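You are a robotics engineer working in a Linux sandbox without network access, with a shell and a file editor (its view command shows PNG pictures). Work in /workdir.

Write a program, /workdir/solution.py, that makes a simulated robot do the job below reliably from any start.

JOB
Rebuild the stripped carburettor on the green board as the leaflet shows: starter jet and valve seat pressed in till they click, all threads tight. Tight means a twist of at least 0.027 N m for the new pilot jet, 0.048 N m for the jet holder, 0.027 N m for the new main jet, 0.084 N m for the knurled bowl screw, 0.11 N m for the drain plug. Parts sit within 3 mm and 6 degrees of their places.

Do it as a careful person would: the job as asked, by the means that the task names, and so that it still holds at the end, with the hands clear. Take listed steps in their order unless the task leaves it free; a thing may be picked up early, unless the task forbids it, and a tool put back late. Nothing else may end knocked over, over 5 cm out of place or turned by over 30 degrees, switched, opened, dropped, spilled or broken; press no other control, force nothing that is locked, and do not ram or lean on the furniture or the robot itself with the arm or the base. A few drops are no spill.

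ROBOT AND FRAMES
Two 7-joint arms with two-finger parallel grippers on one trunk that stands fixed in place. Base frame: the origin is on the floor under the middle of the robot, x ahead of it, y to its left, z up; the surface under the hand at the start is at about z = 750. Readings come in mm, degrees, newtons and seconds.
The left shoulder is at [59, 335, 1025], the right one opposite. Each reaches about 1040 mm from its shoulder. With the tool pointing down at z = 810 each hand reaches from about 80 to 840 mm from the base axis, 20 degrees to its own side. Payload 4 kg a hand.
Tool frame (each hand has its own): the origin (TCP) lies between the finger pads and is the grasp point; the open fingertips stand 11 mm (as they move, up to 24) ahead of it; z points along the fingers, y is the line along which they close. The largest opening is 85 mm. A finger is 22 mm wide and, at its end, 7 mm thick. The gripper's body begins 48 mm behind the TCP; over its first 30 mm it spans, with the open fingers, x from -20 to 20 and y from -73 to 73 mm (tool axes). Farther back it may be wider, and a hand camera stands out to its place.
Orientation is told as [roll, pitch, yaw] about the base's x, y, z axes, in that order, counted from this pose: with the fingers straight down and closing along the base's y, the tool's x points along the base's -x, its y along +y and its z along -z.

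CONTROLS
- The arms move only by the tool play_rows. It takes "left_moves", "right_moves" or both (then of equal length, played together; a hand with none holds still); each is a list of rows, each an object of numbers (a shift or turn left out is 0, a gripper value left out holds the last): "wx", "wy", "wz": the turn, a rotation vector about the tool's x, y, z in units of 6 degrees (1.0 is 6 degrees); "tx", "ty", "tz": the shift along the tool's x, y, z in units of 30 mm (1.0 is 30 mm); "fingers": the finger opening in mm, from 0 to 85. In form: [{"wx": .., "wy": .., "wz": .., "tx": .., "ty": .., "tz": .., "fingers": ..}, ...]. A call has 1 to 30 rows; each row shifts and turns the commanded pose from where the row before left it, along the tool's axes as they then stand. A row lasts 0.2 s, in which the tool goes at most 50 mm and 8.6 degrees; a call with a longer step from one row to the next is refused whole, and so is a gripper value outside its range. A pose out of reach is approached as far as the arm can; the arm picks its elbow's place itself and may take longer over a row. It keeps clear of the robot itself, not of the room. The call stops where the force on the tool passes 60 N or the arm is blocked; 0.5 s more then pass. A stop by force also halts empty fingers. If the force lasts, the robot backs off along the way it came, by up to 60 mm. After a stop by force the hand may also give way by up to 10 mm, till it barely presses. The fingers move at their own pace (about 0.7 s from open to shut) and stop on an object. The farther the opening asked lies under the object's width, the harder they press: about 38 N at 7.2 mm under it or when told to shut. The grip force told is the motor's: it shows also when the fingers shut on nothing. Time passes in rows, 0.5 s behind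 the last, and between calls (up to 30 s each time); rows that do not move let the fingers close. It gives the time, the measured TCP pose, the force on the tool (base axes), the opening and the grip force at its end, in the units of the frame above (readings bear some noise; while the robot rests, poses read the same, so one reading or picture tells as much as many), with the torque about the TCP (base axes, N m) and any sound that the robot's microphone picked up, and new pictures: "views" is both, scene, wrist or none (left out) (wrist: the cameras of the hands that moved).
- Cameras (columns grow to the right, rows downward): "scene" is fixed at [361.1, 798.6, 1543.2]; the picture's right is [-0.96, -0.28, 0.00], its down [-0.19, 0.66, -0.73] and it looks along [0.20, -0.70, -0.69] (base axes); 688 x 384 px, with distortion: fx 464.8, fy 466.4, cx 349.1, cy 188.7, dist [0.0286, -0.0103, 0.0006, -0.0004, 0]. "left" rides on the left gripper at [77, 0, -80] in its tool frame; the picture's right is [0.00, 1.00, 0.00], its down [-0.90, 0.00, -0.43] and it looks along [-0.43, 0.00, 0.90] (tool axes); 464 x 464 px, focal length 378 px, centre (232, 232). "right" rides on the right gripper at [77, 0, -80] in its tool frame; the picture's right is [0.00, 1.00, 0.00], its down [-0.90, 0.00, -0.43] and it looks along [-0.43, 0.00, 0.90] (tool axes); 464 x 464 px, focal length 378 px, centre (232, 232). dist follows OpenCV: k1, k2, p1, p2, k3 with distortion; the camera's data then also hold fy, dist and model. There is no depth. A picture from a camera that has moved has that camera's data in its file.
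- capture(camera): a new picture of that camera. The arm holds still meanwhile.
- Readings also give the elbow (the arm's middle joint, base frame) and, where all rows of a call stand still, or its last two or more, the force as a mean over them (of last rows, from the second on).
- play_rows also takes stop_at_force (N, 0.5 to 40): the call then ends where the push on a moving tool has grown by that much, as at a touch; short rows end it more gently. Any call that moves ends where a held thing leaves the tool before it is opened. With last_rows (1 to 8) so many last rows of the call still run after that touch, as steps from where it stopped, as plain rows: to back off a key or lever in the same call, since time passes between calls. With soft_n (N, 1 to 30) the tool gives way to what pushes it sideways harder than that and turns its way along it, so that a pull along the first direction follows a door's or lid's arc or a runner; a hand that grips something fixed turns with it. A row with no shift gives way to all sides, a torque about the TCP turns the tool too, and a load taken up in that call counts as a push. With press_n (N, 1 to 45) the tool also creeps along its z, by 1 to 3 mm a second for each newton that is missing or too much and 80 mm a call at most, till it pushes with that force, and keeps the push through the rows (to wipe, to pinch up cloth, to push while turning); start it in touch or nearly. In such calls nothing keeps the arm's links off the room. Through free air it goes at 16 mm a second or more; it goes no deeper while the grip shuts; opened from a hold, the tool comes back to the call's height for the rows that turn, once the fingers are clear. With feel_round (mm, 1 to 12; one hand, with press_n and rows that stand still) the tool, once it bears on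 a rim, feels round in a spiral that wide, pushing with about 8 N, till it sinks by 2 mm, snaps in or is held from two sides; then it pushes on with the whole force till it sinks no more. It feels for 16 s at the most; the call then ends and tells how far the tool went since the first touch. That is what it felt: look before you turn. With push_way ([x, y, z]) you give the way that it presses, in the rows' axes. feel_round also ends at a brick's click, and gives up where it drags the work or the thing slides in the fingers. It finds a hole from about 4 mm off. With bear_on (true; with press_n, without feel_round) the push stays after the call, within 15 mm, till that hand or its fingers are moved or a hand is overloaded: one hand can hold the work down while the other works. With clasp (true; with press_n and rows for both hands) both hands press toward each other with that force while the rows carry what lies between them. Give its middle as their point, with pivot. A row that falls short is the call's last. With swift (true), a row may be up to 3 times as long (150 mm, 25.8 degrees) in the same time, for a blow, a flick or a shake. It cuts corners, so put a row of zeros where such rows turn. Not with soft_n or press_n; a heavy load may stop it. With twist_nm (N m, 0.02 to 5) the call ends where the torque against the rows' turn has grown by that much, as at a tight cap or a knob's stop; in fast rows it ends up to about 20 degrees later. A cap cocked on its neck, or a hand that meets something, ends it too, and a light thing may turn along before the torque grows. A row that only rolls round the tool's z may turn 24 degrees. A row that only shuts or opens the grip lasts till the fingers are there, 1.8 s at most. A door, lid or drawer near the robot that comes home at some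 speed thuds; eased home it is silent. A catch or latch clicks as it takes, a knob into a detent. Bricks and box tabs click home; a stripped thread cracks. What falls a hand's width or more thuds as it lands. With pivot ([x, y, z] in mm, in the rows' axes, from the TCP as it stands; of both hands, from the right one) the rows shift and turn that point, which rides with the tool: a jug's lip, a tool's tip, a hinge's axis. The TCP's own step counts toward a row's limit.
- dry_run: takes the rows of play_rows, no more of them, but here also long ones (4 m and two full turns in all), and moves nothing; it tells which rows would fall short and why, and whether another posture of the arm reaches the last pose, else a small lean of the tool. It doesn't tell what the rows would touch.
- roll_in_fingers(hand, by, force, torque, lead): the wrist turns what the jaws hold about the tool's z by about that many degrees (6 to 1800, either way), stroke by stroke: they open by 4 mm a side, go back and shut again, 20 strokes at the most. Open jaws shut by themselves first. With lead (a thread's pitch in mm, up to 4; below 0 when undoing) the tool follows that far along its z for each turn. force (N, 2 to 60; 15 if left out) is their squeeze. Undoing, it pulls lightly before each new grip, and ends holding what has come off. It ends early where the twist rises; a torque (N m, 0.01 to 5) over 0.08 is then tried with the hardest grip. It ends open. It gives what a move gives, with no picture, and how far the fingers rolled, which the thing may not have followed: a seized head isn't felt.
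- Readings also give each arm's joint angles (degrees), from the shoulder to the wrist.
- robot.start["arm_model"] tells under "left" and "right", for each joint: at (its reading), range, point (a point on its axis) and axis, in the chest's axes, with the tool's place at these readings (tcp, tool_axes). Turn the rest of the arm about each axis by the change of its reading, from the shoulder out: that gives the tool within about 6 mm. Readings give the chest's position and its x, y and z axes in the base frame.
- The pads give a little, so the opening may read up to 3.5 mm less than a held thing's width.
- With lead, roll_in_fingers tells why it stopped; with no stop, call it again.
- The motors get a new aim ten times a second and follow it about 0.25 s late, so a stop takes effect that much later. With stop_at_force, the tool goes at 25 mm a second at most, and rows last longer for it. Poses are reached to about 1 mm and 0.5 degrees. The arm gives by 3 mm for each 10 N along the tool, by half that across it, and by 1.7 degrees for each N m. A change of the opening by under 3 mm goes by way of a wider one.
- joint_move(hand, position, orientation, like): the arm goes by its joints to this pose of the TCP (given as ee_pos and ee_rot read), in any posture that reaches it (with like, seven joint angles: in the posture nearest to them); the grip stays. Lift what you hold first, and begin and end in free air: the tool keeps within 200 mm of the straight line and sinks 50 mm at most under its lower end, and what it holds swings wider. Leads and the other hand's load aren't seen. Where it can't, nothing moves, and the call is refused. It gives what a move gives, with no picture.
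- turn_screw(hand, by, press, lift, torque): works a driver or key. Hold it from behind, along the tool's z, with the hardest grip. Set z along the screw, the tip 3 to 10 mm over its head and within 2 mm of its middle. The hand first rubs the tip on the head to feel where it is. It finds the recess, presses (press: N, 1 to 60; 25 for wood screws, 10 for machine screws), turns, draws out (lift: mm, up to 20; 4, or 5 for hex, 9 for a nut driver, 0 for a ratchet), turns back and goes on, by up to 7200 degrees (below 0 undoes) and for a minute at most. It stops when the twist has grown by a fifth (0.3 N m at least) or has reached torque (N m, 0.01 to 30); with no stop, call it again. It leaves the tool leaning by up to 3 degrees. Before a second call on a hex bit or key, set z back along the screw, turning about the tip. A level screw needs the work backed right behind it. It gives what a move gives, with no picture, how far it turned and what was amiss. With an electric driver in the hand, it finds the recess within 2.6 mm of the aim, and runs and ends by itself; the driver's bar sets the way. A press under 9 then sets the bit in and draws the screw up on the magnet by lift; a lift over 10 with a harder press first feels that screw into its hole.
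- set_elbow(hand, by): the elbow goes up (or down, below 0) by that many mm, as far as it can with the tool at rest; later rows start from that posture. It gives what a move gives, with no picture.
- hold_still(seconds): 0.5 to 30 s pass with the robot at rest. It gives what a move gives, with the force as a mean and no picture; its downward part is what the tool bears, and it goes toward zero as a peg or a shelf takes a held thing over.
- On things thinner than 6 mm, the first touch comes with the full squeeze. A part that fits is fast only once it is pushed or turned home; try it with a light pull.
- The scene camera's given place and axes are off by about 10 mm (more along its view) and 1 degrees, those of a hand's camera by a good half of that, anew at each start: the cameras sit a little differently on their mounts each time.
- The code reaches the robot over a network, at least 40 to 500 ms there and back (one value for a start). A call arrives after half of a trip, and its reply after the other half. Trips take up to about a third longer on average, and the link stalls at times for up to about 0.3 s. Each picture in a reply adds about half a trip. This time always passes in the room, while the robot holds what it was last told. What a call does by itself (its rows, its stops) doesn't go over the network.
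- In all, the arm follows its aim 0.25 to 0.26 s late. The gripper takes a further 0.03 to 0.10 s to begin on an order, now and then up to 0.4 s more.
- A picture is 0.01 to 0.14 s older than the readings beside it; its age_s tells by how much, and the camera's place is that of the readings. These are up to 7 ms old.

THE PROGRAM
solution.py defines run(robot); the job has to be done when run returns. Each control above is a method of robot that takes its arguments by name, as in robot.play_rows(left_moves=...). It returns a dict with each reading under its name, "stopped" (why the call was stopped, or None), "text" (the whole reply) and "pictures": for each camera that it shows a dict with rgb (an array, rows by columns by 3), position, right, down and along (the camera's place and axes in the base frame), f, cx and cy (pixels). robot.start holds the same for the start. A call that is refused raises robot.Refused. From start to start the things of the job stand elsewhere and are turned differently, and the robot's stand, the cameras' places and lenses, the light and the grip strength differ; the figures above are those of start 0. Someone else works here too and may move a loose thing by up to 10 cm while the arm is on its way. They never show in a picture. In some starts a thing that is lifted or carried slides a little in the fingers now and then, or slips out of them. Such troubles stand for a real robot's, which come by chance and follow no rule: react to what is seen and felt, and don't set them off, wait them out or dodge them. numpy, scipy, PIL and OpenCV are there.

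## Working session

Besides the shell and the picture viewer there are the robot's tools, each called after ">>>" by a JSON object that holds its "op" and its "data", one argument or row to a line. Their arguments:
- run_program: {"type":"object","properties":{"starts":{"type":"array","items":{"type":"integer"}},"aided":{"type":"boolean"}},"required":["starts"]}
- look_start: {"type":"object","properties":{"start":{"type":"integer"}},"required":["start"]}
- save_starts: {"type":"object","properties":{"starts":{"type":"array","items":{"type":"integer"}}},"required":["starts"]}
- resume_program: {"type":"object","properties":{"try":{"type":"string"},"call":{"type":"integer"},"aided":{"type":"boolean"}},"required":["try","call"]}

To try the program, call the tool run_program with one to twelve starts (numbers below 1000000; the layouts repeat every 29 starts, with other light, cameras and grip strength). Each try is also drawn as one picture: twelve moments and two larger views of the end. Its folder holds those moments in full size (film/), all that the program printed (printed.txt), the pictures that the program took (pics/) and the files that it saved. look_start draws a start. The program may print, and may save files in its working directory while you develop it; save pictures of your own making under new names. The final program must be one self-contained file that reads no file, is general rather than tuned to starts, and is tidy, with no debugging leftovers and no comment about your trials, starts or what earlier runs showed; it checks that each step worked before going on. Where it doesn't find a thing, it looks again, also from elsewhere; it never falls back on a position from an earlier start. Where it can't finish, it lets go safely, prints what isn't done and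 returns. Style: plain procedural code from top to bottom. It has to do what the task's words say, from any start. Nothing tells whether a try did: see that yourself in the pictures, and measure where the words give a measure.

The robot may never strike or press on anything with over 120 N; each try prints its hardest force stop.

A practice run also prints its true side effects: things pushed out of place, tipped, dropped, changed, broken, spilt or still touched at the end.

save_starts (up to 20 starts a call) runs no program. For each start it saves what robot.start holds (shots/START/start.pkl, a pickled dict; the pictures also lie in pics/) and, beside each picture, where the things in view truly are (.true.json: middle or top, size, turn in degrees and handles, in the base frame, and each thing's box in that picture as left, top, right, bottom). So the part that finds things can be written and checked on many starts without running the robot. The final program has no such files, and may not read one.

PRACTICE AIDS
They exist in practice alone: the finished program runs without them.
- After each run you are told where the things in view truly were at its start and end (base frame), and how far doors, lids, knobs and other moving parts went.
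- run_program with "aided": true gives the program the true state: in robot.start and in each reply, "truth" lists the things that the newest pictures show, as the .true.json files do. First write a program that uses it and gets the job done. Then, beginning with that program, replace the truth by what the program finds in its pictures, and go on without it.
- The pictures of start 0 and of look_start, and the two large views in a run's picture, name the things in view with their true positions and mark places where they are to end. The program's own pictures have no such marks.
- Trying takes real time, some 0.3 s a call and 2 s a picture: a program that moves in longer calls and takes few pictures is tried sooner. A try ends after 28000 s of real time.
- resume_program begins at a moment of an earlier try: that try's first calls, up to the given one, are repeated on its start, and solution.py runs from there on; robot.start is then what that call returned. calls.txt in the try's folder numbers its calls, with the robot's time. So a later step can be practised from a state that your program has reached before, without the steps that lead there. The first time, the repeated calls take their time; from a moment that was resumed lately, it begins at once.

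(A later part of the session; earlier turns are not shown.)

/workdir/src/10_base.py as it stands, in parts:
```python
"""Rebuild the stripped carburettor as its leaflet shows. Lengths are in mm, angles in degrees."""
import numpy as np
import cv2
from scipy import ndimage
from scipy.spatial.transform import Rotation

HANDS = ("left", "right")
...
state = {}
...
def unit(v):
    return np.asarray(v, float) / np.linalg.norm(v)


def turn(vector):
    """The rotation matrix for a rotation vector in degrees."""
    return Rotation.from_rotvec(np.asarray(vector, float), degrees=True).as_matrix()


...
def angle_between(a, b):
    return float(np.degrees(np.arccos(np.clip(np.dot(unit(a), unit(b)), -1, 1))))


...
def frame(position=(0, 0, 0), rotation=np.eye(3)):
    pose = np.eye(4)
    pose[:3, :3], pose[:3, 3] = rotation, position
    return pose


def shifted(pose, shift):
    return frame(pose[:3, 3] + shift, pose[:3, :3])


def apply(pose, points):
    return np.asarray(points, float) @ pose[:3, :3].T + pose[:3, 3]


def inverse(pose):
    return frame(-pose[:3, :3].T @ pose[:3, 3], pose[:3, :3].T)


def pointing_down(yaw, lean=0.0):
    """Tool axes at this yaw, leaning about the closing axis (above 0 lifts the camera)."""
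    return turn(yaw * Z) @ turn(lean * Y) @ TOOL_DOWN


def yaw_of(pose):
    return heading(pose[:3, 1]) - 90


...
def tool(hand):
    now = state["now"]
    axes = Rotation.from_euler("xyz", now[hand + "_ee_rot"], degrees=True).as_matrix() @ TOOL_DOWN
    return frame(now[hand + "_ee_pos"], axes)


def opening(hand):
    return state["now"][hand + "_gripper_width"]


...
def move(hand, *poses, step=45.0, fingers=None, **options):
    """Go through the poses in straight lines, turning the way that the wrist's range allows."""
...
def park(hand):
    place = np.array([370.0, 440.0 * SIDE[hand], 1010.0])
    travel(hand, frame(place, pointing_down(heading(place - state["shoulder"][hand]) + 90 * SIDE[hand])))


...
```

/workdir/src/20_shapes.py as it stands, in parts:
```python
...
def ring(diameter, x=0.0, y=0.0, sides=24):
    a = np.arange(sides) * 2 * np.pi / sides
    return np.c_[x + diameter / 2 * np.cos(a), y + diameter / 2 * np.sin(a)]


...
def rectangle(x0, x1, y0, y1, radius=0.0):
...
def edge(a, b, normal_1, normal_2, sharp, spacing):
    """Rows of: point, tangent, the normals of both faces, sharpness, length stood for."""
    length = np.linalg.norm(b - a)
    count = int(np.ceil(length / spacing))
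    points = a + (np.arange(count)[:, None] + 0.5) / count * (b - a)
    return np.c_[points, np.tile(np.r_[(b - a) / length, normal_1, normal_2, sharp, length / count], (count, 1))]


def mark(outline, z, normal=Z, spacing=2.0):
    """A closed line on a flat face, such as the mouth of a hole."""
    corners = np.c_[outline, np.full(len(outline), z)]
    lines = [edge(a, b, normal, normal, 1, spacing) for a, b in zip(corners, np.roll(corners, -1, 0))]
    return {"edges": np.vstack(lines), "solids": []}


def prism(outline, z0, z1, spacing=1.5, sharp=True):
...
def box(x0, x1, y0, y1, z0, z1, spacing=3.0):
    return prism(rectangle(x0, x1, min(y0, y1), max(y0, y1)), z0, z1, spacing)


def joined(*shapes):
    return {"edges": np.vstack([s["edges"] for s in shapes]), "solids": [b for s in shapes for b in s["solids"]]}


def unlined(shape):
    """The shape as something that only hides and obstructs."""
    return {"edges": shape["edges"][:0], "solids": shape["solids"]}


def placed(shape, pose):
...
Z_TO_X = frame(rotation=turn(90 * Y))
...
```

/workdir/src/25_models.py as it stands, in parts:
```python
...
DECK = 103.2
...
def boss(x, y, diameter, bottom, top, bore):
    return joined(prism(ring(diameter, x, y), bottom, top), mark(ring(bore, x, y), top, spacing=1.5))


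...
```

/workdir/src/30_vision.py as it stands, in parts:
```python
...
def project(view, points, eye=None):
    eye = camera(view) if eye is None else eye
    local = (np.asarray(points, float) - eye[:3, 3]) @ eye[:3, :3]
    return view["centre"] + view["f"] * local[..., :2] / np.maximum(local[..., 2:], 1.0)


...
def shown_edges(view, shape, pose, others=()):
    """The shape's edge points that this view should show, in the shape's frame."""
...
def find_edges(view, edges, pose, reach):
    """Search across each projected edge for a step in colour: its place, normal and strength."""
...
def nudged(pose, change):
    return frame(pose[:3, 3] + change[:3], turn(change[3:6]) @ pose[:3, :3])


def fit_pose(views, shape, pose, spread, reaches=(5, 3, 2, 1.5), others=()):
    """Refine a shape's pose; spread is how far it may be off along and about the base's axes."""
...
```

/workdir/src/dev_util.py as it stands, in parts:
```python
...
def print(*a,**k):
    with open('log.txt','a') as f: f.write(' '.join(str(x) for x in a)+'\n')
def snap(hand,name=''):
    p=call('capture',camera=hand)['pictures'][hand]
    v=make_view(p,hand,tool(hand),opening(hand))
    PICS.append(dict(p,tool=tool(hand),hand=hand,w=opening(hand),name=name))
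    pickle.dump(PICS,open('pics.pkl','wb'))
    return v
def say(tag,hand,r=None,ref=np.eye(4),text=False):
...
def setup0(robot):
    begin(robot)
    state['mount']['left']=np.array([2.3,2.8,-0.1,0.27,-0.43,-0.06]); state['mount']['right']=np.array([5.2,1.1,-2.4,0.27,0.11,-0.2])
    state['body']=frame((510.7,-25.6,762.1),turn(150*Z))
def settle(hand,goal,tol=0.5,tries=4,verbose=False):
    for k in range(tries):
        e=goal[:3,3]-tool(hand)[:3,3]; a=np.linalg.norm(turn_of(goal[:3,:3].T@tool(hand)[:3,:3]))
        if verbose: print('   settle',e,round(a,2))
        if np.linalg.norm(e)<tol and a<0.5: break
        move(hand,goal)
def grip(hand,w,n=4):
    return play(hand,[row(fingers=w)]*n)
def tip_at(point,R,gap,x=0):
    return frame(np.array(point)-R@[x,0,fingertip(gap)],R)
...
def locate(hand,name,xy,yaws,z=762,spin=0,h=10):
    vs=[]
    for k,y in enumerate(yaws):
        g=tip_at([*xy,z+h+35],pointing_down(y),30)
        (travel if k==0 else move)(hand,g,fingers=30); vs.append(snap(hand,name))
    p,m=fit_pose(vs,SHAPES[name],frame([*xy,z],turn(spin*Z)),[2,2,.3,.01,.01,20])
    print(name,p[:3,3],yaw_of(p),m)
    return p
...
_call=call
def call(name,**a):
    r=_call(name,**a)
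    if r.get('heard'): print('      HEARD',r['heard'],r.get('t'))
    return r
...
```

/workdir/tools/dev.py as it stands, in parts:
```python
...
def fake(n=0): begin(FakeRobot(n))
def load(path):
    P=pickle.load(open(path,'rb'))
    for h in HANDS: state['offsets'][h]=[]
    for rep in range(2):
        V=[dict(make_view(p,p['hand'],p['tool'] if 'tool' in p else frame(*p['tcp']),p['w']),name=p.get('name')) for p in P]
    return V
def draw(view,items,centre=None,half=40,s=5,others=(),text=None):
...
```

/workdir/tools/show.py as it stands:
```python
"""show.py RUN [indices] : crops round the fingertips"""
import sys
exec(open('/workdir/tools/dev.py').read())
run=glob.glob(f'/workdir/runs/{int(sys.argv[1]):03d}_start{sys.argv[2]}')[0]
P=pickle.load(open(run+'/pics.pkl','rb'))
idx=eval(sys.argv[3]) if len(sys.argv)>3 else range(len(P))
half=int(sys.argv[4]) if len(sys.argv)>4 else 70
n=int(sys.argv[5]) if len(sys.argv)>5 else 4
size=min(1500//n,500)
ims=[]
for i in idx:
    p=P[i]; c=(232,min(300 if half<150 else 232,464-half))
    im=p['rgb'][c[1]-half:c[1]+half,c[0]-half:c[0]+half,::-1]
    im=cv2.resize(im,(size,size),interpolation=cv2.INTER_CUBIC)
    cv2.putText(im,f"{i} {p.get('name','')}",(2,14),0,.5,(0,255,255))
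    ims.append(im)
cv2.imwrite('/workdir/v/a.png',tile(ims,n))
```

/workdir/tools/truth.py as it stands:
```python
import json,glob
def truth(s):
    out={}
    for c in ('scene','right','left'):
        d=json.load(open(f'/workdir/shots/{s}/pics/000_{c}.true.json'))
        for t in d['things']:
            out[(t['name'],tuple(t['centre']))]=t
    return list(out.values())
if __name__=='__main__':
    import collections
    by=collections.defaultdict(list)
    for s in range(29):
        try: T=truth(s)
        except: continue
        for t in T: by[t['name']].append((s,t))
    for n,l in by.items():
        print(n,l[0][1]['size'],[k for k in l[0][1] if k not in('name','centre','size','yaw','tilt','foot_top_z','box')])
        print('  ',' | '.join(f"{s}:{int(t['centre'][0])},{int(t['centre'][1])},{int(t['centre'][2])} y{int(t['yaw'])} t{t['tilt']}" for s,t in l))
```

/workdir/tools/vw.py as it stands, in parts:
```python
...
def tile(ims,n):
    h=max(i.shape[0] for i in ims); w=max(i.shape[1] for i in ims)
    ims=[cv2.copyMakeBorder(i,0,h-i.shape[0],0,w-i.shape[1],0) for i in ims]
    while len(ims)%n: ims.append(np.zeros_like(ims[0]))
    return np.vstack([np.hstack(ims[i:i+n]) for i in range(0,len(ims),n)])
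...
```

```bash
cd /workdir && cat $(ls -d runs/* | tail -1)/log.txt | sed 's/ M \[[^]]*\]//'
```

```text
valve seat [634.74  46.73 761.75] -1.3694283620955474 0.6282484625328337
shut tip [-1.53  0.1   8.3 ] tilt 0.5 yaw -198.7 w 10.7 g 37.9 F [0.22 0.22 0.95] t 15.8 | stop: None
held [ 0.62  0.04 32.77] [ 0.04 -0.01 -1.  ] was [ 1.41 -0.38 32.76] 0.58
over tip [-14.22  -0.58 124.55] tilt 0.3 yaw 0.1 w 10.7 g 37.8 F [-2.3  1.4 -0.7] t 24.1 | stop: None
      foot [-14.85  -0.58  13.03]
      HEARD snap 26.7
touch tip [-13.75  -0.86 116.75] tilt 0.4 yaw 0.2 w 10.7 g 37.8 F [ 0.6 -1.1 -6.6] t 26.7 | stop: the force on the tool changed by as much as was asked
     {'heard': 'snap'}
      foot [-14.4   -0.86   5.23]
press tip [-13.99  -0.6  116.35] tilt 0.5 yaw 0.2 w 10.7 g 37.4 F [-5.78  5.17 13.19] t 30.4 | stop: None
      foot [-14.67  -0.6    4.83]
measure valve seat [-15.14  -0.08   5.3 ] yaw 3 0.75 body [ 0.32 -0.35 -0.14] 0.6
jet holder [642.87 -18.44 761.6 ] -61.99610907379396 0.688859454317469
shut tip [-0.21  0.48 10.35] tilt 0.3 yaw -120.1 w 10.1 g 37.9 F [0.33 0.02 0.01] t 55.3 | stop: None
held [-0.75  0.02 34.83] [ 0.02  0.   -1.  ] was [-0.31  0.37 34.8 ] 0.73
over tip [  3.79   0.2  132.68] tilt 0.3 yaw 0.3 w 10.1 g 37.6 F [ 0.8 -0.1  0. ] t 61.7 | stop: None
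      foot [ 4.5   0.18 19.1 ]
touch tip [  4.29  -0.09 126.58] tilt 0.3 yaw 0.3 w 10.1 g 37.7 F [-1.1  1.2  1.1] t 64.2 | stop: the force on the tool changed by as much as was asked
      foot [ 5.  -0.1 13. ]
press tip [  4.24  -0.   126.58] tilt 0.3 yaw 0.3 w 10.1 g 38.0 F [-2.32  3.36  5.36] t 66.5 | stop: None
      foot [ 4.95 -0.02 13.  ]
rolled {'by': 1080, 'force': 15, 'torque': 0.075, 'lead': 0.75} tip [ 3.73  0.05 21.04] tilt 0.6 yaw -189.8 w 16.2 g 0.1 F [ 0.11  0.07 -0.09] t 126.8 | stop: None
     {'fingers rolled': 910.0, 'strokes': 6}
      HEARD pop 191.2
rolled {'by': 1080, 'force': 15, 'torque': 0.075, 'lead': 0.75} tip [ 3.87  0.01 20.09] tilt 1.0 yaw -10.1 w 9.8 g 37.9 F [0.3 0.4 0. ] t 191.2 | stop: it has come off its thread and is still held
     {'heard': 'pop', 'fingers rolled': 720.0, 'strokes': 6}
      HEARD snap 234.6
rolled {'by': 1080, 'force': 15, 'torque': 0.075, 'lead': 0.75} tip [ 3.98 -0.64 19.95] tilt 1.6 yaw -120.5 w 16.1 g 0.1 F [ 0.06 -0.12 -0.15] t 234.6 | stop: the twist at the wrist rose to the torque asked for
     {'heard': 'snap', 'fingers rolled': 513.0, 'strokes': 5}
rolled {'by': 1080, 'force': 15, 'torque': 0.075, 'lead': 0.75} tip [ 3.81 -0.96 19.95] tilt 1.6 yaw -121.6 w 16.1 g 0.1 F [-0.02 -0.05  0.12] t 245.5 | stop: the twist at the wrist rose to the torque asked for
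     {'fingers rolled': 1.0, 'strokes': 2}
measure jet holder [5.18 0.01 8.31] yaw -0 0.86 body [0.43 0.27 0.03] 0.59
main jet [676.81 254.38 761.81] -245.36965326743888 0.7228188509376188
shut tip [-0.8  -0.12  6.56] tilt 0.1 yaw 59.6 w 8.1 g 37.8 F [0.21 0.04 0.4 ] t 269.2 | stop: None
held [-0.47 -0.42 31.  ] [-0.02  0.   -1.  ] was [-0.5  -0.63 30.99] 0.62
over tip [  4.09   0.57 140.46] tilt 0.3 yaw 0.0 w 8.1 g 38.1 F [0.1 0.  0.6] t 279.5 | stop: None
      foot [ 4.53  0.14 30.69]
touch tip [  4.42   0.18 138.36] tilt 0.3 yaw 0.1 w 8.1 g 37.6 F [ 0.8  2.1 -0.4] t 281.0 | stop: the force on the tool changed by as much as was asked
      foot [ 4.86 -0.24 28.59]
press tip [  4.41   0.28 138.36] tilt 0.4 yaw 0.1 w 8.1 g 38.4 F [0.07 3.56 5.51] t 283.2 | stop: None
      foot [ 4.84 -0.16 28.59]
rolled {'by': 1080, 'force': 10, 'torque': 0.06, 'lead': 0.7} tip [ 4.32  0.32 33.06] tilt 0.8 yaw -189.8 w 13.9 g 0.1 F [ 0.08 -0.08  0.16] t 342.6 | stop: None
     {'fingers rolled': 910.0, 'strokes': 6}
rolled {'by': 1080, 'force': 10, 'torque': 0.06, 'lead': 0.7} tip [ 4.26  0.05 31.06] tilt 0.9 yaw -190.6 w 13.9 g 0.0 F [ 0.04  0.06 -0.01] t 410.1 | stop: None
     {'fingers rolled': 900.0, 'strokes': 6}
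rolled {'by': 1080, 'force': 10, 'torque': 0.06, 'lead': 0.7} tip [ 3.76 -0.08 30.56] tilt 1.4 yaw -123.3 w 13.9 g 0.1 F [ 0.07 -0.07  0.08] t 446.8 | stop: the twist at the wrist rose to the torque asked for
     {'fingers rolled': 323.0, 'strokes': 4}
rolled {'by': 1080, 'force': 10, 'torque': 0.06, 'lead': 0.7} tip [ 3.65 -0.33 30.66] tilt 1.4 yaw -123.8 w 13.9 g 0.1 F [-0.14  0.06 -0.03] t 457.1 | stop: the twist at the wrist rose to the torque asked for
     {'fingers rolled': 1.0, 'strokes': 2}
measure main jet [ 5.09 -0.07 23.33] yaw -1 0.66 body [0.07 0.19 0.06] 0.61
float needle [660.86 150.4  761.56] 10.306581902199028 0.653073698371432
shut tip [-1.63  1.41  9.47] tilt 0.0 yaw -210.1 w 4.9 g 34.5 F [0.   0.07 0.01] t 481.9 | stop: None
held [ 1.65 -0.55 33.81] [ 0.01 -0.02 -1.  ] was [ 2.12  0.4  33.84] 0.36
over tip [-13.28   0.39 133.66] tilt 0.3 yaw 0.1 w 0.3 g 30.8 F [-0.5  0.5 -0.2] t 491.0 | stop: None
      foot [-14.99  -0.18  20.86]
touch tip [-13.48   2.39 122.76] tilt 0.3 yaw 0.1 w 0.3 g 30.2 F [ 0.6 -0.3  0.7] t 494.5 | stop: the force on the tool changed by as much as was asked
      foot [-15.19   1.83   9.96]
measure float needle [-14.89  -0.    10.97] yaw -5 0.38 body [-0.2  -0.46 -0.15] 0.62
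jet baffle [625.93 -50.63 761.11] -0.04880490738452181 0.8125158623738041
shut tip [ 0.96 -0.28  6.52] tilt 0.5 yaw -200.0 w 17.1 g 37.9 F [-0.02  0.17  0.19] t 520.4 | stop: None
held [-1.22 -0.05 30.81] [ 0.01  0.01 -1.  ] was [-1.05  0.05 30.88] 0.63
over tip [  4.09  -0.42 148.43] tilt 0.4 yaw -0.2 w 17.1 g 37.7 F [ 0.9 -1.2 -0.1] t 528.9 | stop: None
      foot [ 5.29 -0.43 38.78]
touch tip [  4.    -1.24 125.82] tilt 0.6 yaw -0.2 w 17.1 g 38.2 F [ 0.8 -0.9  0.6] t 533.6 | stop: the force on the tool changed by as much as was asked
      foot [ 5.18 -1.24 16.17]
press tip [  3.68  -1.03 125.82] tilt 0.8 yaw -0.2 w 17.1 g 38.0 F [-2.19  1.99  9.03] t 536.5 | stop: None
      foot [ 4.83 -1.03 16.17]
measure jet baffle [ 4.8  -0.81 16.19] yaw 6 0.68 body [-0.38 -0.06 -0.2 ] 0.6
```

```bash
cd /workdir && python3 -c "
import pickle
print([(i,p['name'],p['w']) for i,p in enumerate(pickle.load(open('runs/017_start0/pics.pkl','rb')))][17:])"; python3 tools/show.py 17 0 "[4,5,11,17,18,19,20,21,22,24,30,31]" 80 6; tail -52 runs/017_start0/calls.txt | head -24 | tr '\n' ';'
```

```text
[(17, 'main jet', 30.2), (18, 'float needle', 30.2), (19, 'float needle', 30.2), (20, 'float needle held', 3.0), (21, 'over', 0.3), (22, 'in', 0.3), (23, 'float needle', 29.8), (24, 'float needle', 29.8), (25, 'jet baffle', 29.8), (26, 'jet baffle', 29.8), (27, 'jet baffle held', 17.1), (28, 'over', 17.1), (29, 'in', 17.1), (30, 'jet baffle', 29.7), (31, 'jet baffle', 29.7)]
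92 475.9 s play_rows;93 476.8 s play_rows;94 477.7 s play_rows;95 478.5 s play_rows;96 479.4 s play_rows;97 480.2 s play_rows;98 481.9 s play_rows;99 482.8 s play_rows;100 482.9 s capture;101 483.9 s play_rows;102 486.5 s play_rows;103 488.1 s play_rows;104 489.1 s play_rows;105 490.0 s play_rows;106 491.0 s play_rows;107 491.2 s capture;108 494.5 s play_rows;109 494.7 s capture;110 496.6 s play_rows;111 497.6 s play_rows;112 499.9 s play_rows;113 500.1 s capture;114 502.4 s play_rows;115 502.6 s capture;
```

View /workdir/v/a.png

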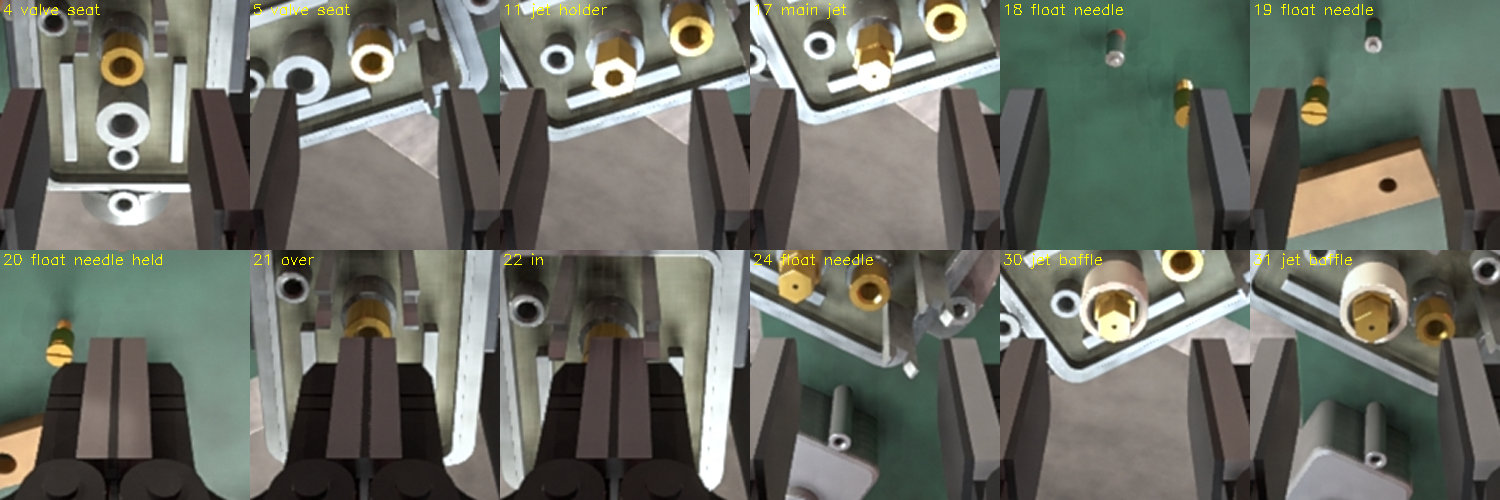

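```bash
cd /workdir && python3 - <<'EOF'
s=open('src/dev_util.py').read()
s=s.replace("""    r=_call(name,**a)
""","""    t0=time.time(); s0=state['now']['t']; r=_call(name,**a)
    with open('times.txt','a') as f: f.write('%s %.2f %.2f\\n'%(name,time.time()-t0,state['now']['t']-s0))
""")
open('src/dev_util.py','w').write(s)
EOF
cat > src/dev_x.py <<'EOF'

def run(robot):
    setup0(robot); h='left'
    park('right')
    n='float needle'; xy=(660.5,150.5)
    for shut in (4,2.5,0):
        p=locate(h,n,xy,(70,160))
        g=tip_at(apply(p,[0,0,5]),pointing_down(200),5)
        move(h,shifted(g,16*Z),fingers=12); settle(h,shifted(g,16*Z),.7,2); move(h,g); settle(h,g,.6,3)
        snap(h,'at')
        r=grip(h,shut); say('shut',h,r,p); snap(h,'shut')
        for k in range(3):
            move(h,shifted(g,(k+1)*8*Z)); say('up',h,None,p)
        snap(h,'up')
        r=call('hold_still',seconds=5); say('wait',h,r,p); snap(h,'wait')
        if opening(h)<2: break
        move(h,g,step=10); grip(h,12); xy=tool(h)[:2,3]; move(h,shifted(g,30*Z))
EOF
./mk
```

```text
(no output)
```

>>> {"op": "run_program", "data": {
  "starts": [0]
}}

```text
start 0: the program ran to its end; ended at 86 s after 62 calls; force stops 0; side effects: none; picture: runs/018_start0/film.png
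truly, at the start (base frame, mm): stripped carburettor body middle [508.0, -23.0, 830.0], turned 150.0 degrees; twin float middle [610.0, 263.0, 769.0], turned 177.0 degrees; jet baffle middle [626.0, -50.0, 768.0], turned -175.0 degrees; bowl gasket middle [655.0, -180.0, 772.0], turned -90.0 degrees; washed float bowl middle [484.0, -199.0, 786.0], turned 60.0 degrees; copper washer middle [605.0, -262.0, 772.0], turned -90.0 degrees; intake collar middle [521.0, -285.0, 787.0], turned 180.0 degrees; new pilot jet middle [648.0, 173.0, 769.0], turned 62.0 degrees; starter jet middle [488.0, 129.0, 772.0], turned 110.0 degrees; float valve seat middle [635.0, 47.0, 769.0], turned 62.0 degrees; jet holder middle [643.0, -18.0, 771.0], turned -62.0 degrees; new main jet middle [677.0, 255.0, 768.0], turned 114.0 degrees; drain plug middle [583.0, -335.0, 771.0], turned -56.0 degrees; knurled bowl screw middle [675.0, -262.0, 793.0], turned -90.0 degrees; knurled bowl screw middle [675.0, -307.0, 793.0], turned -90.0 degrees; green job board middle [590.0, -40.0, 780.0], turned -90.0 degrees
truly, at the end (base frame, mm): stripped carburettor body middle [508.0, -23.0, 830.0], turned 150.0 degrees; float needle middle [662.0, 150.0, 770.0], turned -108.0 degrees; twin float middle [610.0, 263.0, 769.0], turned 177.0 degrees; jet baffle middle [626.0, -50.0, 768.0], turned -175.0 degrees; bowl gasket middle [655.0, -180.0, 772.0], turned -90.0 degrees; washed float bowl middle [484.0, -199.0, 786.0], turned 60.0 degrees; intake collar middle [521.0, -285.0, 787.0], turned 180.0 degrees; new pilot jet middle [648.0, 173.0, 769.0], turned 62.0 degrees; starter jet middle [488.0, 129.0, 772.0], turned 110.0 degrees; float valve seat middle [635.0, 47.0, 769.0], turned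 62.0 degrees; jet holder middle [643.0, -18.0, 771.0], turned -62.0 degrees; new main jet middle [677.0, 255.0, 768.0], turned 114.0 degrees; drain plug middle [583.0, -335.0, 771.0], turned -56.0 degrees; knurled bowl screw middle [675.0, -262.0, 793.0], turned -90.0 degrees; knurled bowl screw middle [675.0, -307.0, 793.0], turned -90.0 degrees; green job board middle [590.0, -40.0, 780.0], turned -90.0 degrees
```

```bash
cd /workdir && cat > lg <<'EOF'
#!/bin/sh
d=$(ls -d /workdir/runs/* | tail -1); [ -n "$1" ] && d=$(ls -d /workdir/runs/$1*)
sed 's/ M \[[^]]*\]//; s/the force on the tool changed by as much as was asked/FORCE/' $d/log.txt | cut -c1-220
awk '{n[$1]++; r[$1]+=$2; s[$1]+=$3} END{for(k in n) printf "%s n=%d real=%.0f sim=%.0f; ",k,n[k],r[k],s[k]; print ""}' $d/times.txt; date
EOF
chmod +x lg; ./lg; python3 tools/show.py 18 0 "[i for i in range(len(P)) if P[i]['name']!='float needle']" 50 6
```

```text
float needle [660.78 150.66 761.72] -10.354085513030086 0.7031239331742434
shut tip [-0.63  0.39  5.22] tilt 0.1 yaw -149.5 w 4.8 g 34.6 F [ 0.12 -0.03  0.03] t 18.0 | stop: None
up tip [ 1.1  -0.94 13.42] tilt 0.1 yaw -150.0 w 4.8 g 34.5 F [ 0.6  0.3 -0.1] t 19.1 | stop: None
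up tip [-0.43  0.42 20.82] tilt 0.1 yaw -149.5 w 4.8 g 34.8 F [-0.4  0.2 -0.3] t 19.9 | stop: None
up tip [ 0.03  1.14 28.22] tilt 0.4 yaw -149.6 w 4.8 g 34.9 F [-0.2 -0.4 -0.1] t 20.8 | stop: None
wait tip [-0.23  0.89 28.42] tilt 0.4 yaw -149.5 w 4.8 g 34.9 F [ 0.    0.07 -0.15] t 26.6 | stop: None
float needle [661.24 150.91 761.01] 5.968990061854399 0.6268684990740322
shut tip [-0.07  0.73  4.23] tilt 0.3 yaw -165.8 w 4.6 g 34.5 F [-0.05 -0.31 -0.16] t 45.0 | stop: None
up tip [-0.16  0.14 13.93] tilt 0.2 yaw -165.8 w 4.6 g 34.2 F [-0.1 -0.3 -0.8] t 46.1 | stop: None
up tip [ 0.25 -0.67 20.73] tilt 0.1 yaw -166.3 w 4.6 g 34.3 F [-0.9 -0.6 -0.6] t 46.9 | stop: None
up tip [ 0.47  0.85 29.33] tilt 0.3 yaw -165.9 w 4.6 g 34.4 F [-1.  -0.4  0. ] t 47.8 | stop: None
wait tip [ 0.43  0.7  29.33] tilt 0.3 yaw -165.8 w 4.6 g 35.0 F [-0.06  0.   -0.07] t 53.7 | stop: None
float needle [661.26 150.63 761.1 ] 12.441308868317705 0.5144852605430302
shut tip [-0.1  -0.07  5.34] tilt 0.1 yaw -172.5 w 4.5 g 34.8 F [0.03 0.1  0.15] t 72.7 | stop: None
up tip [-0.32  0.27 13.14] tilt 0.4 yaw -172.0 w 4.5 g 34.8 F [0.7 0.2 0.5] t 73.8 | stop: None
up tip [ 0.32 -0.83 21.64] tilt 0.3 yaw -172.6 w 4.5 g 34.4 F [0.2 0.  0. ] t 74.7 | stop: None
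up tip [ 0.37  1.39 28.34] tilt 0.2 yaw -172.5 w 4.5 g 34.4 F [0.7 1.5 0.3] t 75.6 | stop: None
wait tip [ 0.06  0.47 28.44] tilt 0.3 yaw -172.6 w 4.5 g 34.9 F [-0.04  0.06 -0.08] t 81.5 | stop: None
capture n=18 real=17 sim=0; hold_still n=3 real=11 sim=18; play_rows n=41 real=49 sim=68; 
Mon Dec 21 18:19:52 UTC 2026
```

View /workdir/v/a.png

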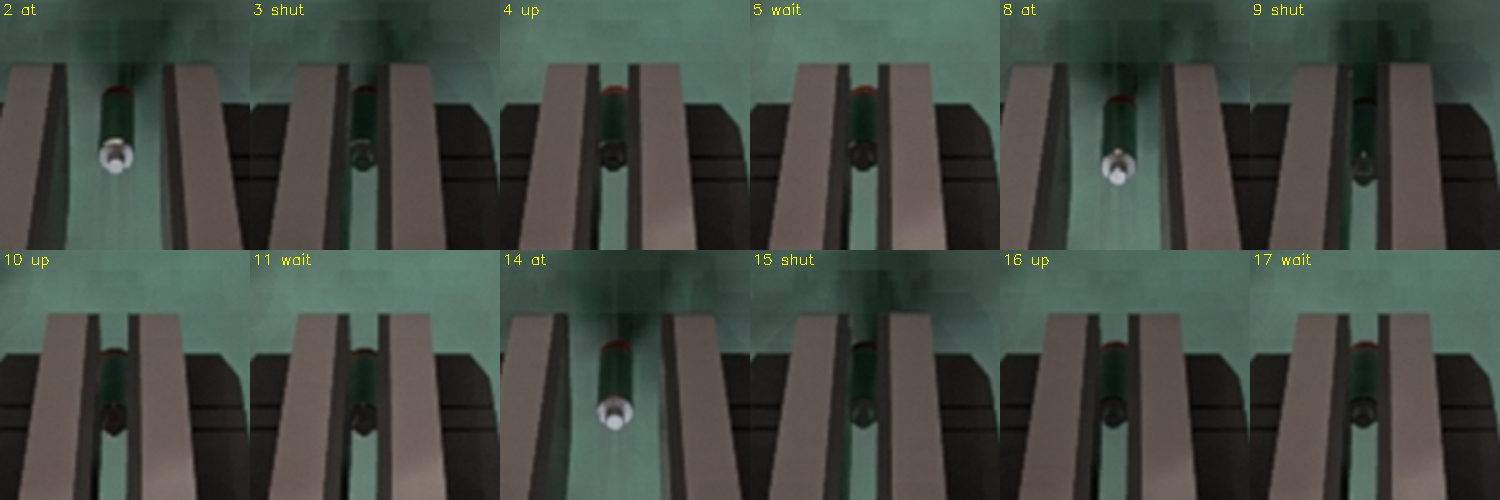

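```bash
cd /workdir && python3 - <<'EOF'
s=open('src/20_shapes.py').read()
s=s.replace("def joined(*shapes):",'''def rounded_box(x0, x1, y0, y1, z0, z1, radius):
    """A box with rounded edges, of which pictures show only the outline."""
    low, high = np.array([x0, min(y0, y1), z0]) + radius, np.array([x1, max(y0, y1), z1]) - radius
    eighth = [unit(v) for v in ((1, 0, 0), (0, 1, 0), (0, 0, 1), (1, 1, 0), (1, 0, 1), (0, 1, 1), (1, 1, 1))]
    corners = np.array([np.where(np.array(signs) > 0, high, low) + radius * v * signs
                        for signs in product((-1, 1), repeat=3) for v in eighth])
    hull = ConvexHull(corners)
    normals = hull.equations[:, :3]
    lines = [edge(*corners[np.delete(face, k)], normals[i], normals[j], 0, 2.0)
             for i, face in enumerate(hull.simplices) for k, j in enumerate(hull.neighbors[i])
             if i < j and normals[i] @ normals[j] < 0.9999]
    planes = np.unique(np.round(hull.equations * [1, 1, 1, -1], 5), axis=0)
    return {"edges": np.vstack(lines), "solids": [{"planes": planes, "corners": corners}]}


def joined(*shapes):''')
open('src/20_shapes.py','w').write(s)
s=open('src/10_base.py').read()
s=s.replace("import numpy as np\nimport cv2\nfrom scipy import ndimage\n","from itertools import product\n\nimport cv2\nimport numpy as np\nfrom scipy import ndimage\nfrom scipy.spatial import ConvexHull\n")
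open('src/10_base.py','w').write(s)
EOF
cat >> tools/dev.py <<'EOF'
def mounts0():
    fake(0); state['mount']['left']=np.array([2.3,2.8,-0.1,0.27,-0.43,-0.06]); state['mount']['right']=np.array([5.2,1.1,-2.4,0.27,0.11,-0.2])
def opt(name,f,d,vs,pose,spread=[2,2,1,.01,.01,10],steps=(1,.5,.25),first=(8,5,3,2,1.5),reach=(1.5,)):
    d=np.array(d,float)
    pose,m=fit_pose(vs,f(d),pose,spread,first)
    for step in steps:
      for rep in range(2):
        for k in range(len(d)):
            for s in(-step,step):
                d2=d.copy(); d2[k]+=s
                p2,m2=fit_pose(vs,f(d2),pose,spread,reach)
                if m2>m+3e-4: d,pose,m=d2,p2,m2
    print(name,d,pose[:3,3],yaw_of(pose),angle_between(pose[:3,2],Z),round(m,2))
    return d,pose
def fitdims(name,f,d,vs,pose,spread,dspread,reaches=(8,5,3,2,1.5,1.5)):
    """Gauss-Newton on dimensions and pose; edge rows must keep their count under small changes"""
    d=np.array(d,float); d0=d.copy(); ch=np.zeros(6); sp=np.r_[spread,dspread]
    for reach in reaches:
        sh=f(d); sh['edges']=np.c_[sh['edges'],np.arange(len(sh['edges']))]; P=nudged(pose,ch)
        F=[]
        for v in vs:
            e=shown_edges(v,sh,P); F.append((e[:,14].astype(int),e[:,13],*find_edges(v,e,P,reach)))
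        def miss(E,P): return np.concatenate([((project(v,apply(P,E[q[0],:3]))-q[2])*q[3]).sum(1) for v,q in zip(vs,F)])
        m=miss(sh['edges'],P); J=[(miss(sh['edges'],nudged(pose,ch+c))-m)/.01 for c in .01*np.eye(6)]
        for k in range(len(d)):
            for s in(1e-4,-1e-4):
                E=f(d+s*np.eye(len(d))[k])['edges']
                if len(E)==len(sh['edges']) and abs(E[:,:3]-sh['edges'][:,:3]).max()<.01: J.append((miss(E,P)-m)/s); break
            else: J.append(0*m); print('stuck',k)
        J=np.array(J).T; L=np.concatenate([q[1] for q in F]); S=np.concatenate([q[4] for q in F]); x=np.zeros(len(sp))
        for _ in range(4):
            w=np.sqrt(L)*S/(1+((m+J@x)/(reach/3))**2)
            x=np.linalg.solve(J.T*w@J+np.diag(sp**-2.),-np.r_[ch,d-d0]*sp**-2.-J.T@(w*m))
        ch+=x[:6]; d+=x[6:]
    P=nudged(pose,ch); print(name,d,P[:3,3],'yaw %.1f tilt %.1f'%(yaw_of(P),angle_between(P[:3,2],Z)),'match %.2f'%fit_pose(vs,f(d),P,spread,(1.5,))[1])
    return d,P
EOF
cat > /tmp/t3.py <<'EOF'
exec(open('/workdir/tools/dev.py').read())
mounts0()
V=load('runs/006_start0/pics.pkl')
def plate(d): return joined(box(d[0],d[1],-d[2],d[2],-.4,.4,1.5),box(d[6],d[0],-d[3],d[3],-.4,.4,1.5),placed(prism(ring(2.2,sides=8),-d[4],d[4],1.5,False),frame((d[5],0,d[7]),turn(90*X))))
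d0=[-15.7,-7.6,15.2,6.1,12.1,-29.5,-30.2,0.6]
c=max((fit_pose(V[:4],plate(d0),frame((610,263,769),turn(177*Z)@turn(a*X))@frame((0,0,z)),[2,3,3,5,5,5],(12,8,5,3,2)) for a in(-22,22) for z in (4,8,12)),key=lambda r:r[1]); print(c[1])
d,P=fitdims('plate',plate,d0,V[:4],c[0],[.1,2,2,3,3,3],[2]*8,(3,2,1.5,1.5))
print('truth centre in plate frame',apply(inverse(P),[610,263,769]))
W=rounded_box(-1,1,-1,1,-1,1,.5)
best=[]
for z0 in(-20,-16,-12):
  for y1 in (21,22.5):
    def sh(e): return joined(*[rounded_box(e[0],e[1],s*e[2],s*e[3],e[4],e[5],e[6]) for s in(-1,1)])
    e=[-9,31,11,y1,z0,z0+24,3.5]; best.append((fit_pose(V[:4],sh(e),P,[.01]*6,(3,))[1],e))
print(sorted(best)[::-1][:3])
e,_=opt('floats',sh,max(best)[1],V[:4],P,[.01]*6,(2,1,.5),(1.5,))
cv2.imwrite('v/a.png',tile([draw(V[i],[(joined(plate(d),sh(e)),P)],centre=P[:3,3],half=110,s=2.05) for i in range(4)],4))
def bowl(d): return joined(prism(rectangle(-d[0],d[0],-d[1],d[1],d[2]),0,d[3],3),boss(0,0,d[4],d[3],d[5],d[6]),mark(ring(d[8]),d[9]),*[boss(s*d[10],0,10,0,d[7],5.5) for s in(-1,1)])
fitdims('bowl',bowl,[39.9,28.9,8,38.2,23,47,18.6,38.2,10.7,46,46.3],V[33:37],frame((484,-199,762),turn(60*Z)),[2,2,.01,.01,.01,5],[1]*11)
V=load('runs/005_start0/pics.pkl')[:12]
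def tb(dia,x0,x1,z): return placed(prism(ring(dia),x0,x1,3.0),shifted(Z_TO_X,z*Z))
def body(d): return joined(tb(d[0],54,d[1],d[2]),tb(d[3],d[4],d[5],d[2]),tb(d[6],d[7],d[8],d[2]),unlined(prism(rectangle(-42.1,42.1,-31,31,9),DECK-6,DECK+5)),unlined(tb(34,-42,50,d[2])))
B=frame((510.7,-25.6,762.1),turn(150*Z))
for z in(78,80,82): fitdims('barrel',body,[34,67.1,z,46,-54.4,-42.2,39.5,50.1,53.9],V,B,[.01]*6,[2]*9,(5,3,2,1.5,1.5))
EOF
time python3 /tmp/t3.py
```

```text
0.3947725643010285
plate [-15.89  -7.7   16.16   6.61  11.78 -29.1  -30.56   0.77] [610.3  267.   779.31] yaw -182.5 tilt 22.1 match 0.54
truth centre in plate frame [ -0.11  -0.16 -11.06]
[(0.17433762029528668, [-9, 31, 11, 22.5, -20, 4, 3.5]), (0.13717089707172128, [-9, 31, 11, 21, -20, 4, 3.5]), (0.13116636561054332, [-9, 31, 11, 21, -12, 12, 3.5])]
floats [-10.5  28.    9.5  22.5 -21.    0.    4.5] [610.3  266.92 779.31] -182.4914910641828 22.107388109695762 0.42
bowl [40.16 29.15  7.57 36.51 19.43 46.54 19.45 38.02 10.7  46.   46.64] [ 483.87 -199.19  762.  ] yaw 59.7 tilt 0.0 match 0.67
barrel [ 33.31  67.3   76.47  44.7  -54.21 -40.    40.35  50.31  53.31] [510.7  -25.59 762.1 ] yaw -210.0 tilt 0.0 match 0.51
barrel [ 33.24  67.32  76.5   44.67 -54.21 -40.    40.37  50.31  53.28] [510.7  -25.59 762.1 ] yaw -210.0 tilt 0.0 match 0.51
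barrel [ 33.28  67.28  76.62  44.59 -54.2  -39.97  40.36  50.28  53.2 ] [510.7  -25.59 762.1 ] yaw -210.0 tilt 0.0 match 0.51
real	0m12.350s
user	0m9.686s
sys	0m2.800s
```

View /workdir/v/a.png

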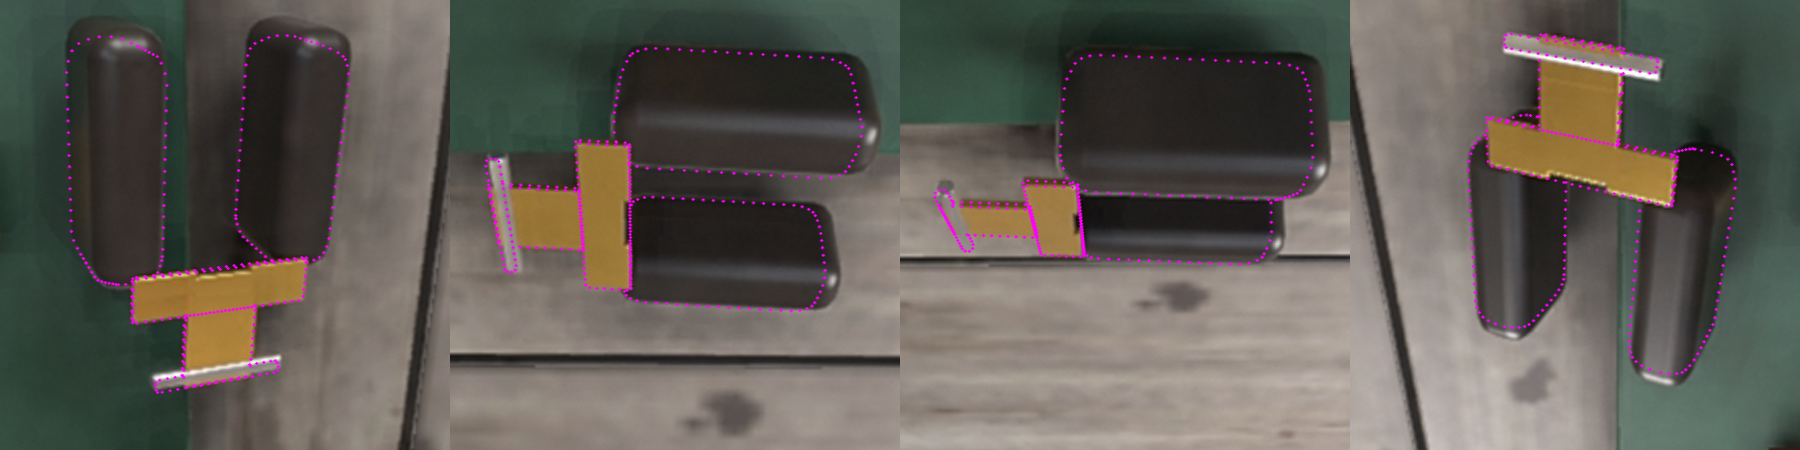

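```bash
cd /workdir && cat > /tmp/t3.py <<'EOF'
exec(open('/workdir/tools/dev.py').read())
mounts0()
V=load('runs/006_start0/pics.pkl')
def plate(d): return joined(box(d[0],d[1],-d[2],d[2],-.4,.4,1.5),box(d[6],d[0],-d[3],d[3],-.4,.4,1.5),placed(prism(ring(d[8],sides=12),-d[4],d[4],1.5,False),frame((d[5],0,d[7]),turn(90*X))))
P=frame((610.3,267,779.3),turn(177.5*Z)@turn(22.1*X))
if P[2,1]*0+abs(apply(inverse(P),[610,263,769])[1])>2: P=frame((610.3,267,779.3),turn(177.5*Z)@turn(-22.1*X))
d,P=fitdims('plate',plate,[-15.89,-7.7,16.16,6.61,12.2,-29.4,-30.56,1.6,2.5],V[:4],P,[.1,2,2,3,3,3],[2]*9,(3,2,1.5,1.5))
def sh(e): return joined(*[rounded_box(e[0],e[1],s*e[2],s*e[3],e[4],e[5],e[6]) for s in(-1,1)])
e,_=opt('floats',sh,[-11.5,31,10,22.5,-22,0,4.],V[:4],P,[.01]*6,(1,.5),(1.5,))
ims=[draw(V[i],[(joined(plate(d),sh(e)),P)],centre=P[:3,3],half=110,s=1.7) for i in range(4)]
def bowl(d): return joined(prism(rectangle(-d[0],d[0],-d[1],d[1],d[2]),0,d[3],3),mark(rectangle(-d[11],d[11],-d[12],d[12],6),d[13],spacing=3),boss(0,0,d[4],d[13],d[5],d[6]),mark(ring(d[8]),d[9]),*[boss(s*d[10],0,10,0,d[7],5.5) for s in(-1,1)])
d,B=fitdims('bowl',bowl,[40.1,29.1,7.6,36.5,23,46.5,19,38.2,10.7,46,46.6,38.2,27.2,38.5],V[33:37],frame((483.87,-199.19,762),turn(59.7*Z)),[2,2,.01,.01,.01,5],[1]*14,(3,2,1.5,1.5))
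ims+=[draw(V[i],[(bowl(d),B)],half=125,s=1.5) for i in(33,34,35,36)]
cv2.imwrite('v/a.png',tile(ims,4))
EOF
time python3 /tmp/t3.py
```

```text
plate [-15.85  -7.7   16.18   6.61  12.07 -28.92 -30.53   1.45   2.79] [610.3  267.04 779.43] yaw -182.6 tilt 22.5 match 0.50
floats [-11.   30.5  10.   22.5 -22.   -1.    4. ] [610.31 267.08 779.42] -182.63440774977923 22.463077828551178 0.53
bowl [40.23 29.2   7.75 36.31 23.09 46.39 19.47 38.05 10.7  46.   46.63 37.65 26.66 39.02] [ 483.85 -199.2   762.  ] yaw 59.7 tilt 0.0 match 0.69
real	0m7.708s
user	0m4.769s
sys	0m3.110s
```

View /workdir/v/a.png

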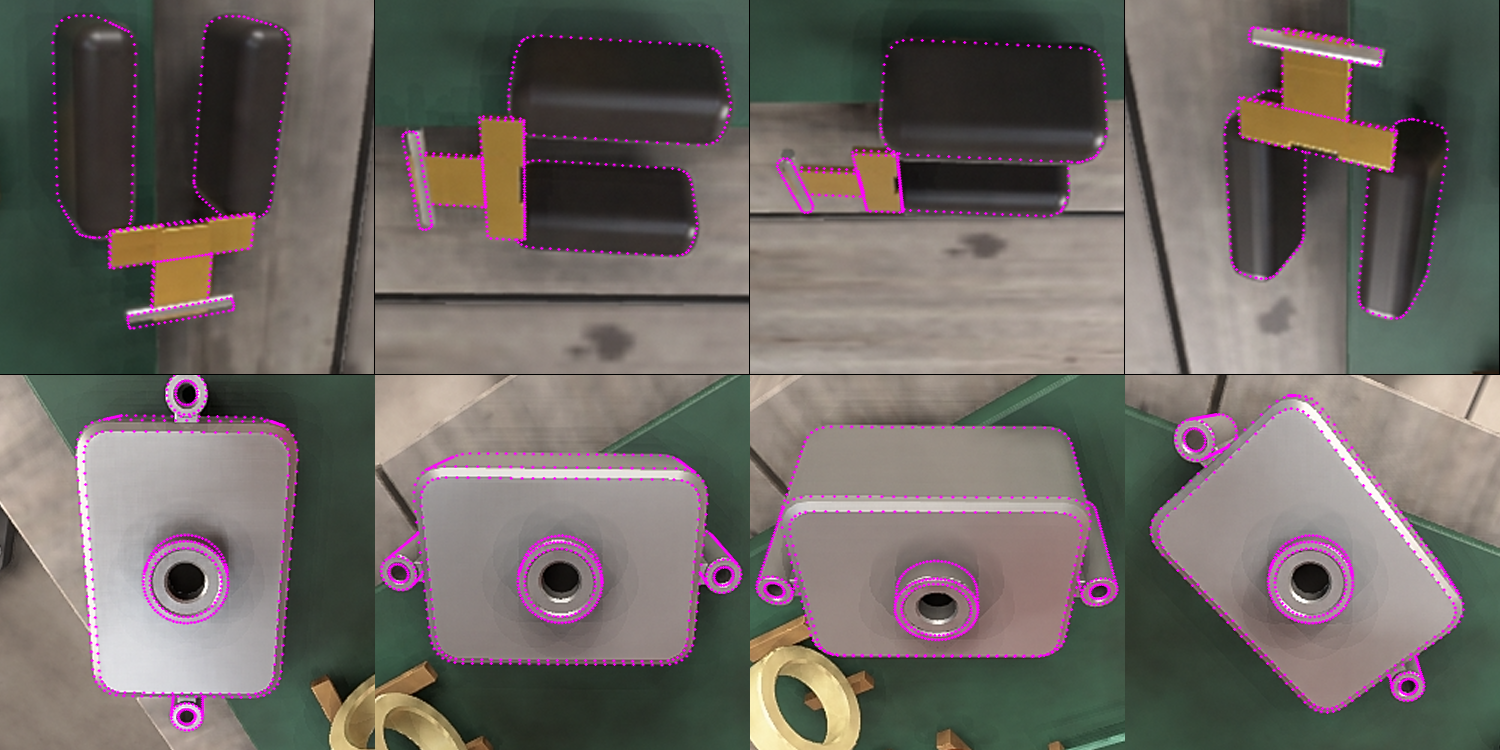

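```bash
cd /workdir && cat > /tmp/t4.py <<'EOF'
exec(open('/workdir/tools/dev.py').read())
for s in range(29):
    fake(s); T=truth(s); b=[t for t in T if 'body' in t['name']][0]; bd=[t for t in T if 'board' in t['name']][0]
    p=np.array(b['centre'])-4*turn(b['yaw']*Z)[:,0]
    d=[np.hypot(*(p-state['shoulder'][h])[:2]) for h in HANDS]
    far=[(t['name'].split()[-1],int(min(np.hypot(*(np.array(t['centre'])-state['shoulder'][h])[:2]) for h in HANDS))) for t in T if t is not b and t is not bd]
    print(s,'board',bd['centre'][:2],'body rel',(p-bd['centre'])[:2].round(),'yaw',b['yaw'],'t',b['tilt'],'z',b['foot_top_z'][0],'L/R %d %d'%tuple(d),'sh z %d'%state['shoulder']['left'][2],[f for f in far if f[1]>705])
EOF
python3 /tmp/t4.py
```

```text
0 board [590.0, -40.0] body rel [-79.  15.] yaw 150.0 t 0 z 762.0 L/R 578 548 sh z 1024 []Traceback (most recent call last):
  File "/tmp/t4.py", line 3, in <module>
    fake(s); T=truth(s); b=[t for t in T if 'body' in t['name']][0]; bd=[t for t in T if 'board' in t['name']][0]
                                                                        ~~~~~~~~~~~~~~~~~~~~~~~~~~~~~~~~~~~~~~^^^
IndexError: list index out of range
```

>>> {"op": "save_starts", "data": {
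  "starts": [29,58,87,116,145,174]
}}

```text
shots/29: start.pkl, pics/000_scene.true.json, pics/000_right.true.json, pics/000_left.true.json
shots/58: start.pkl, pics/000_scene.true.json, pics/000_right.true.json, pics/000_left.true.json
shots/87: start.pkl, pics/000_scene.true.json, pics/000_right.true.json, pics/000_left.true.json
shots/116: start.pkl, pics/000_scene.true.json, pics/000_right.true.json, pics/000_left.true.json
shots/145: start.pkl, pics/000_scene.true.json, pics/000_right.true.json, pics/000_left.true.json
shots/174: start.pkl, pics/000_scene.true.json, pics/000_right.true.json, pics/000_left.true.json
```

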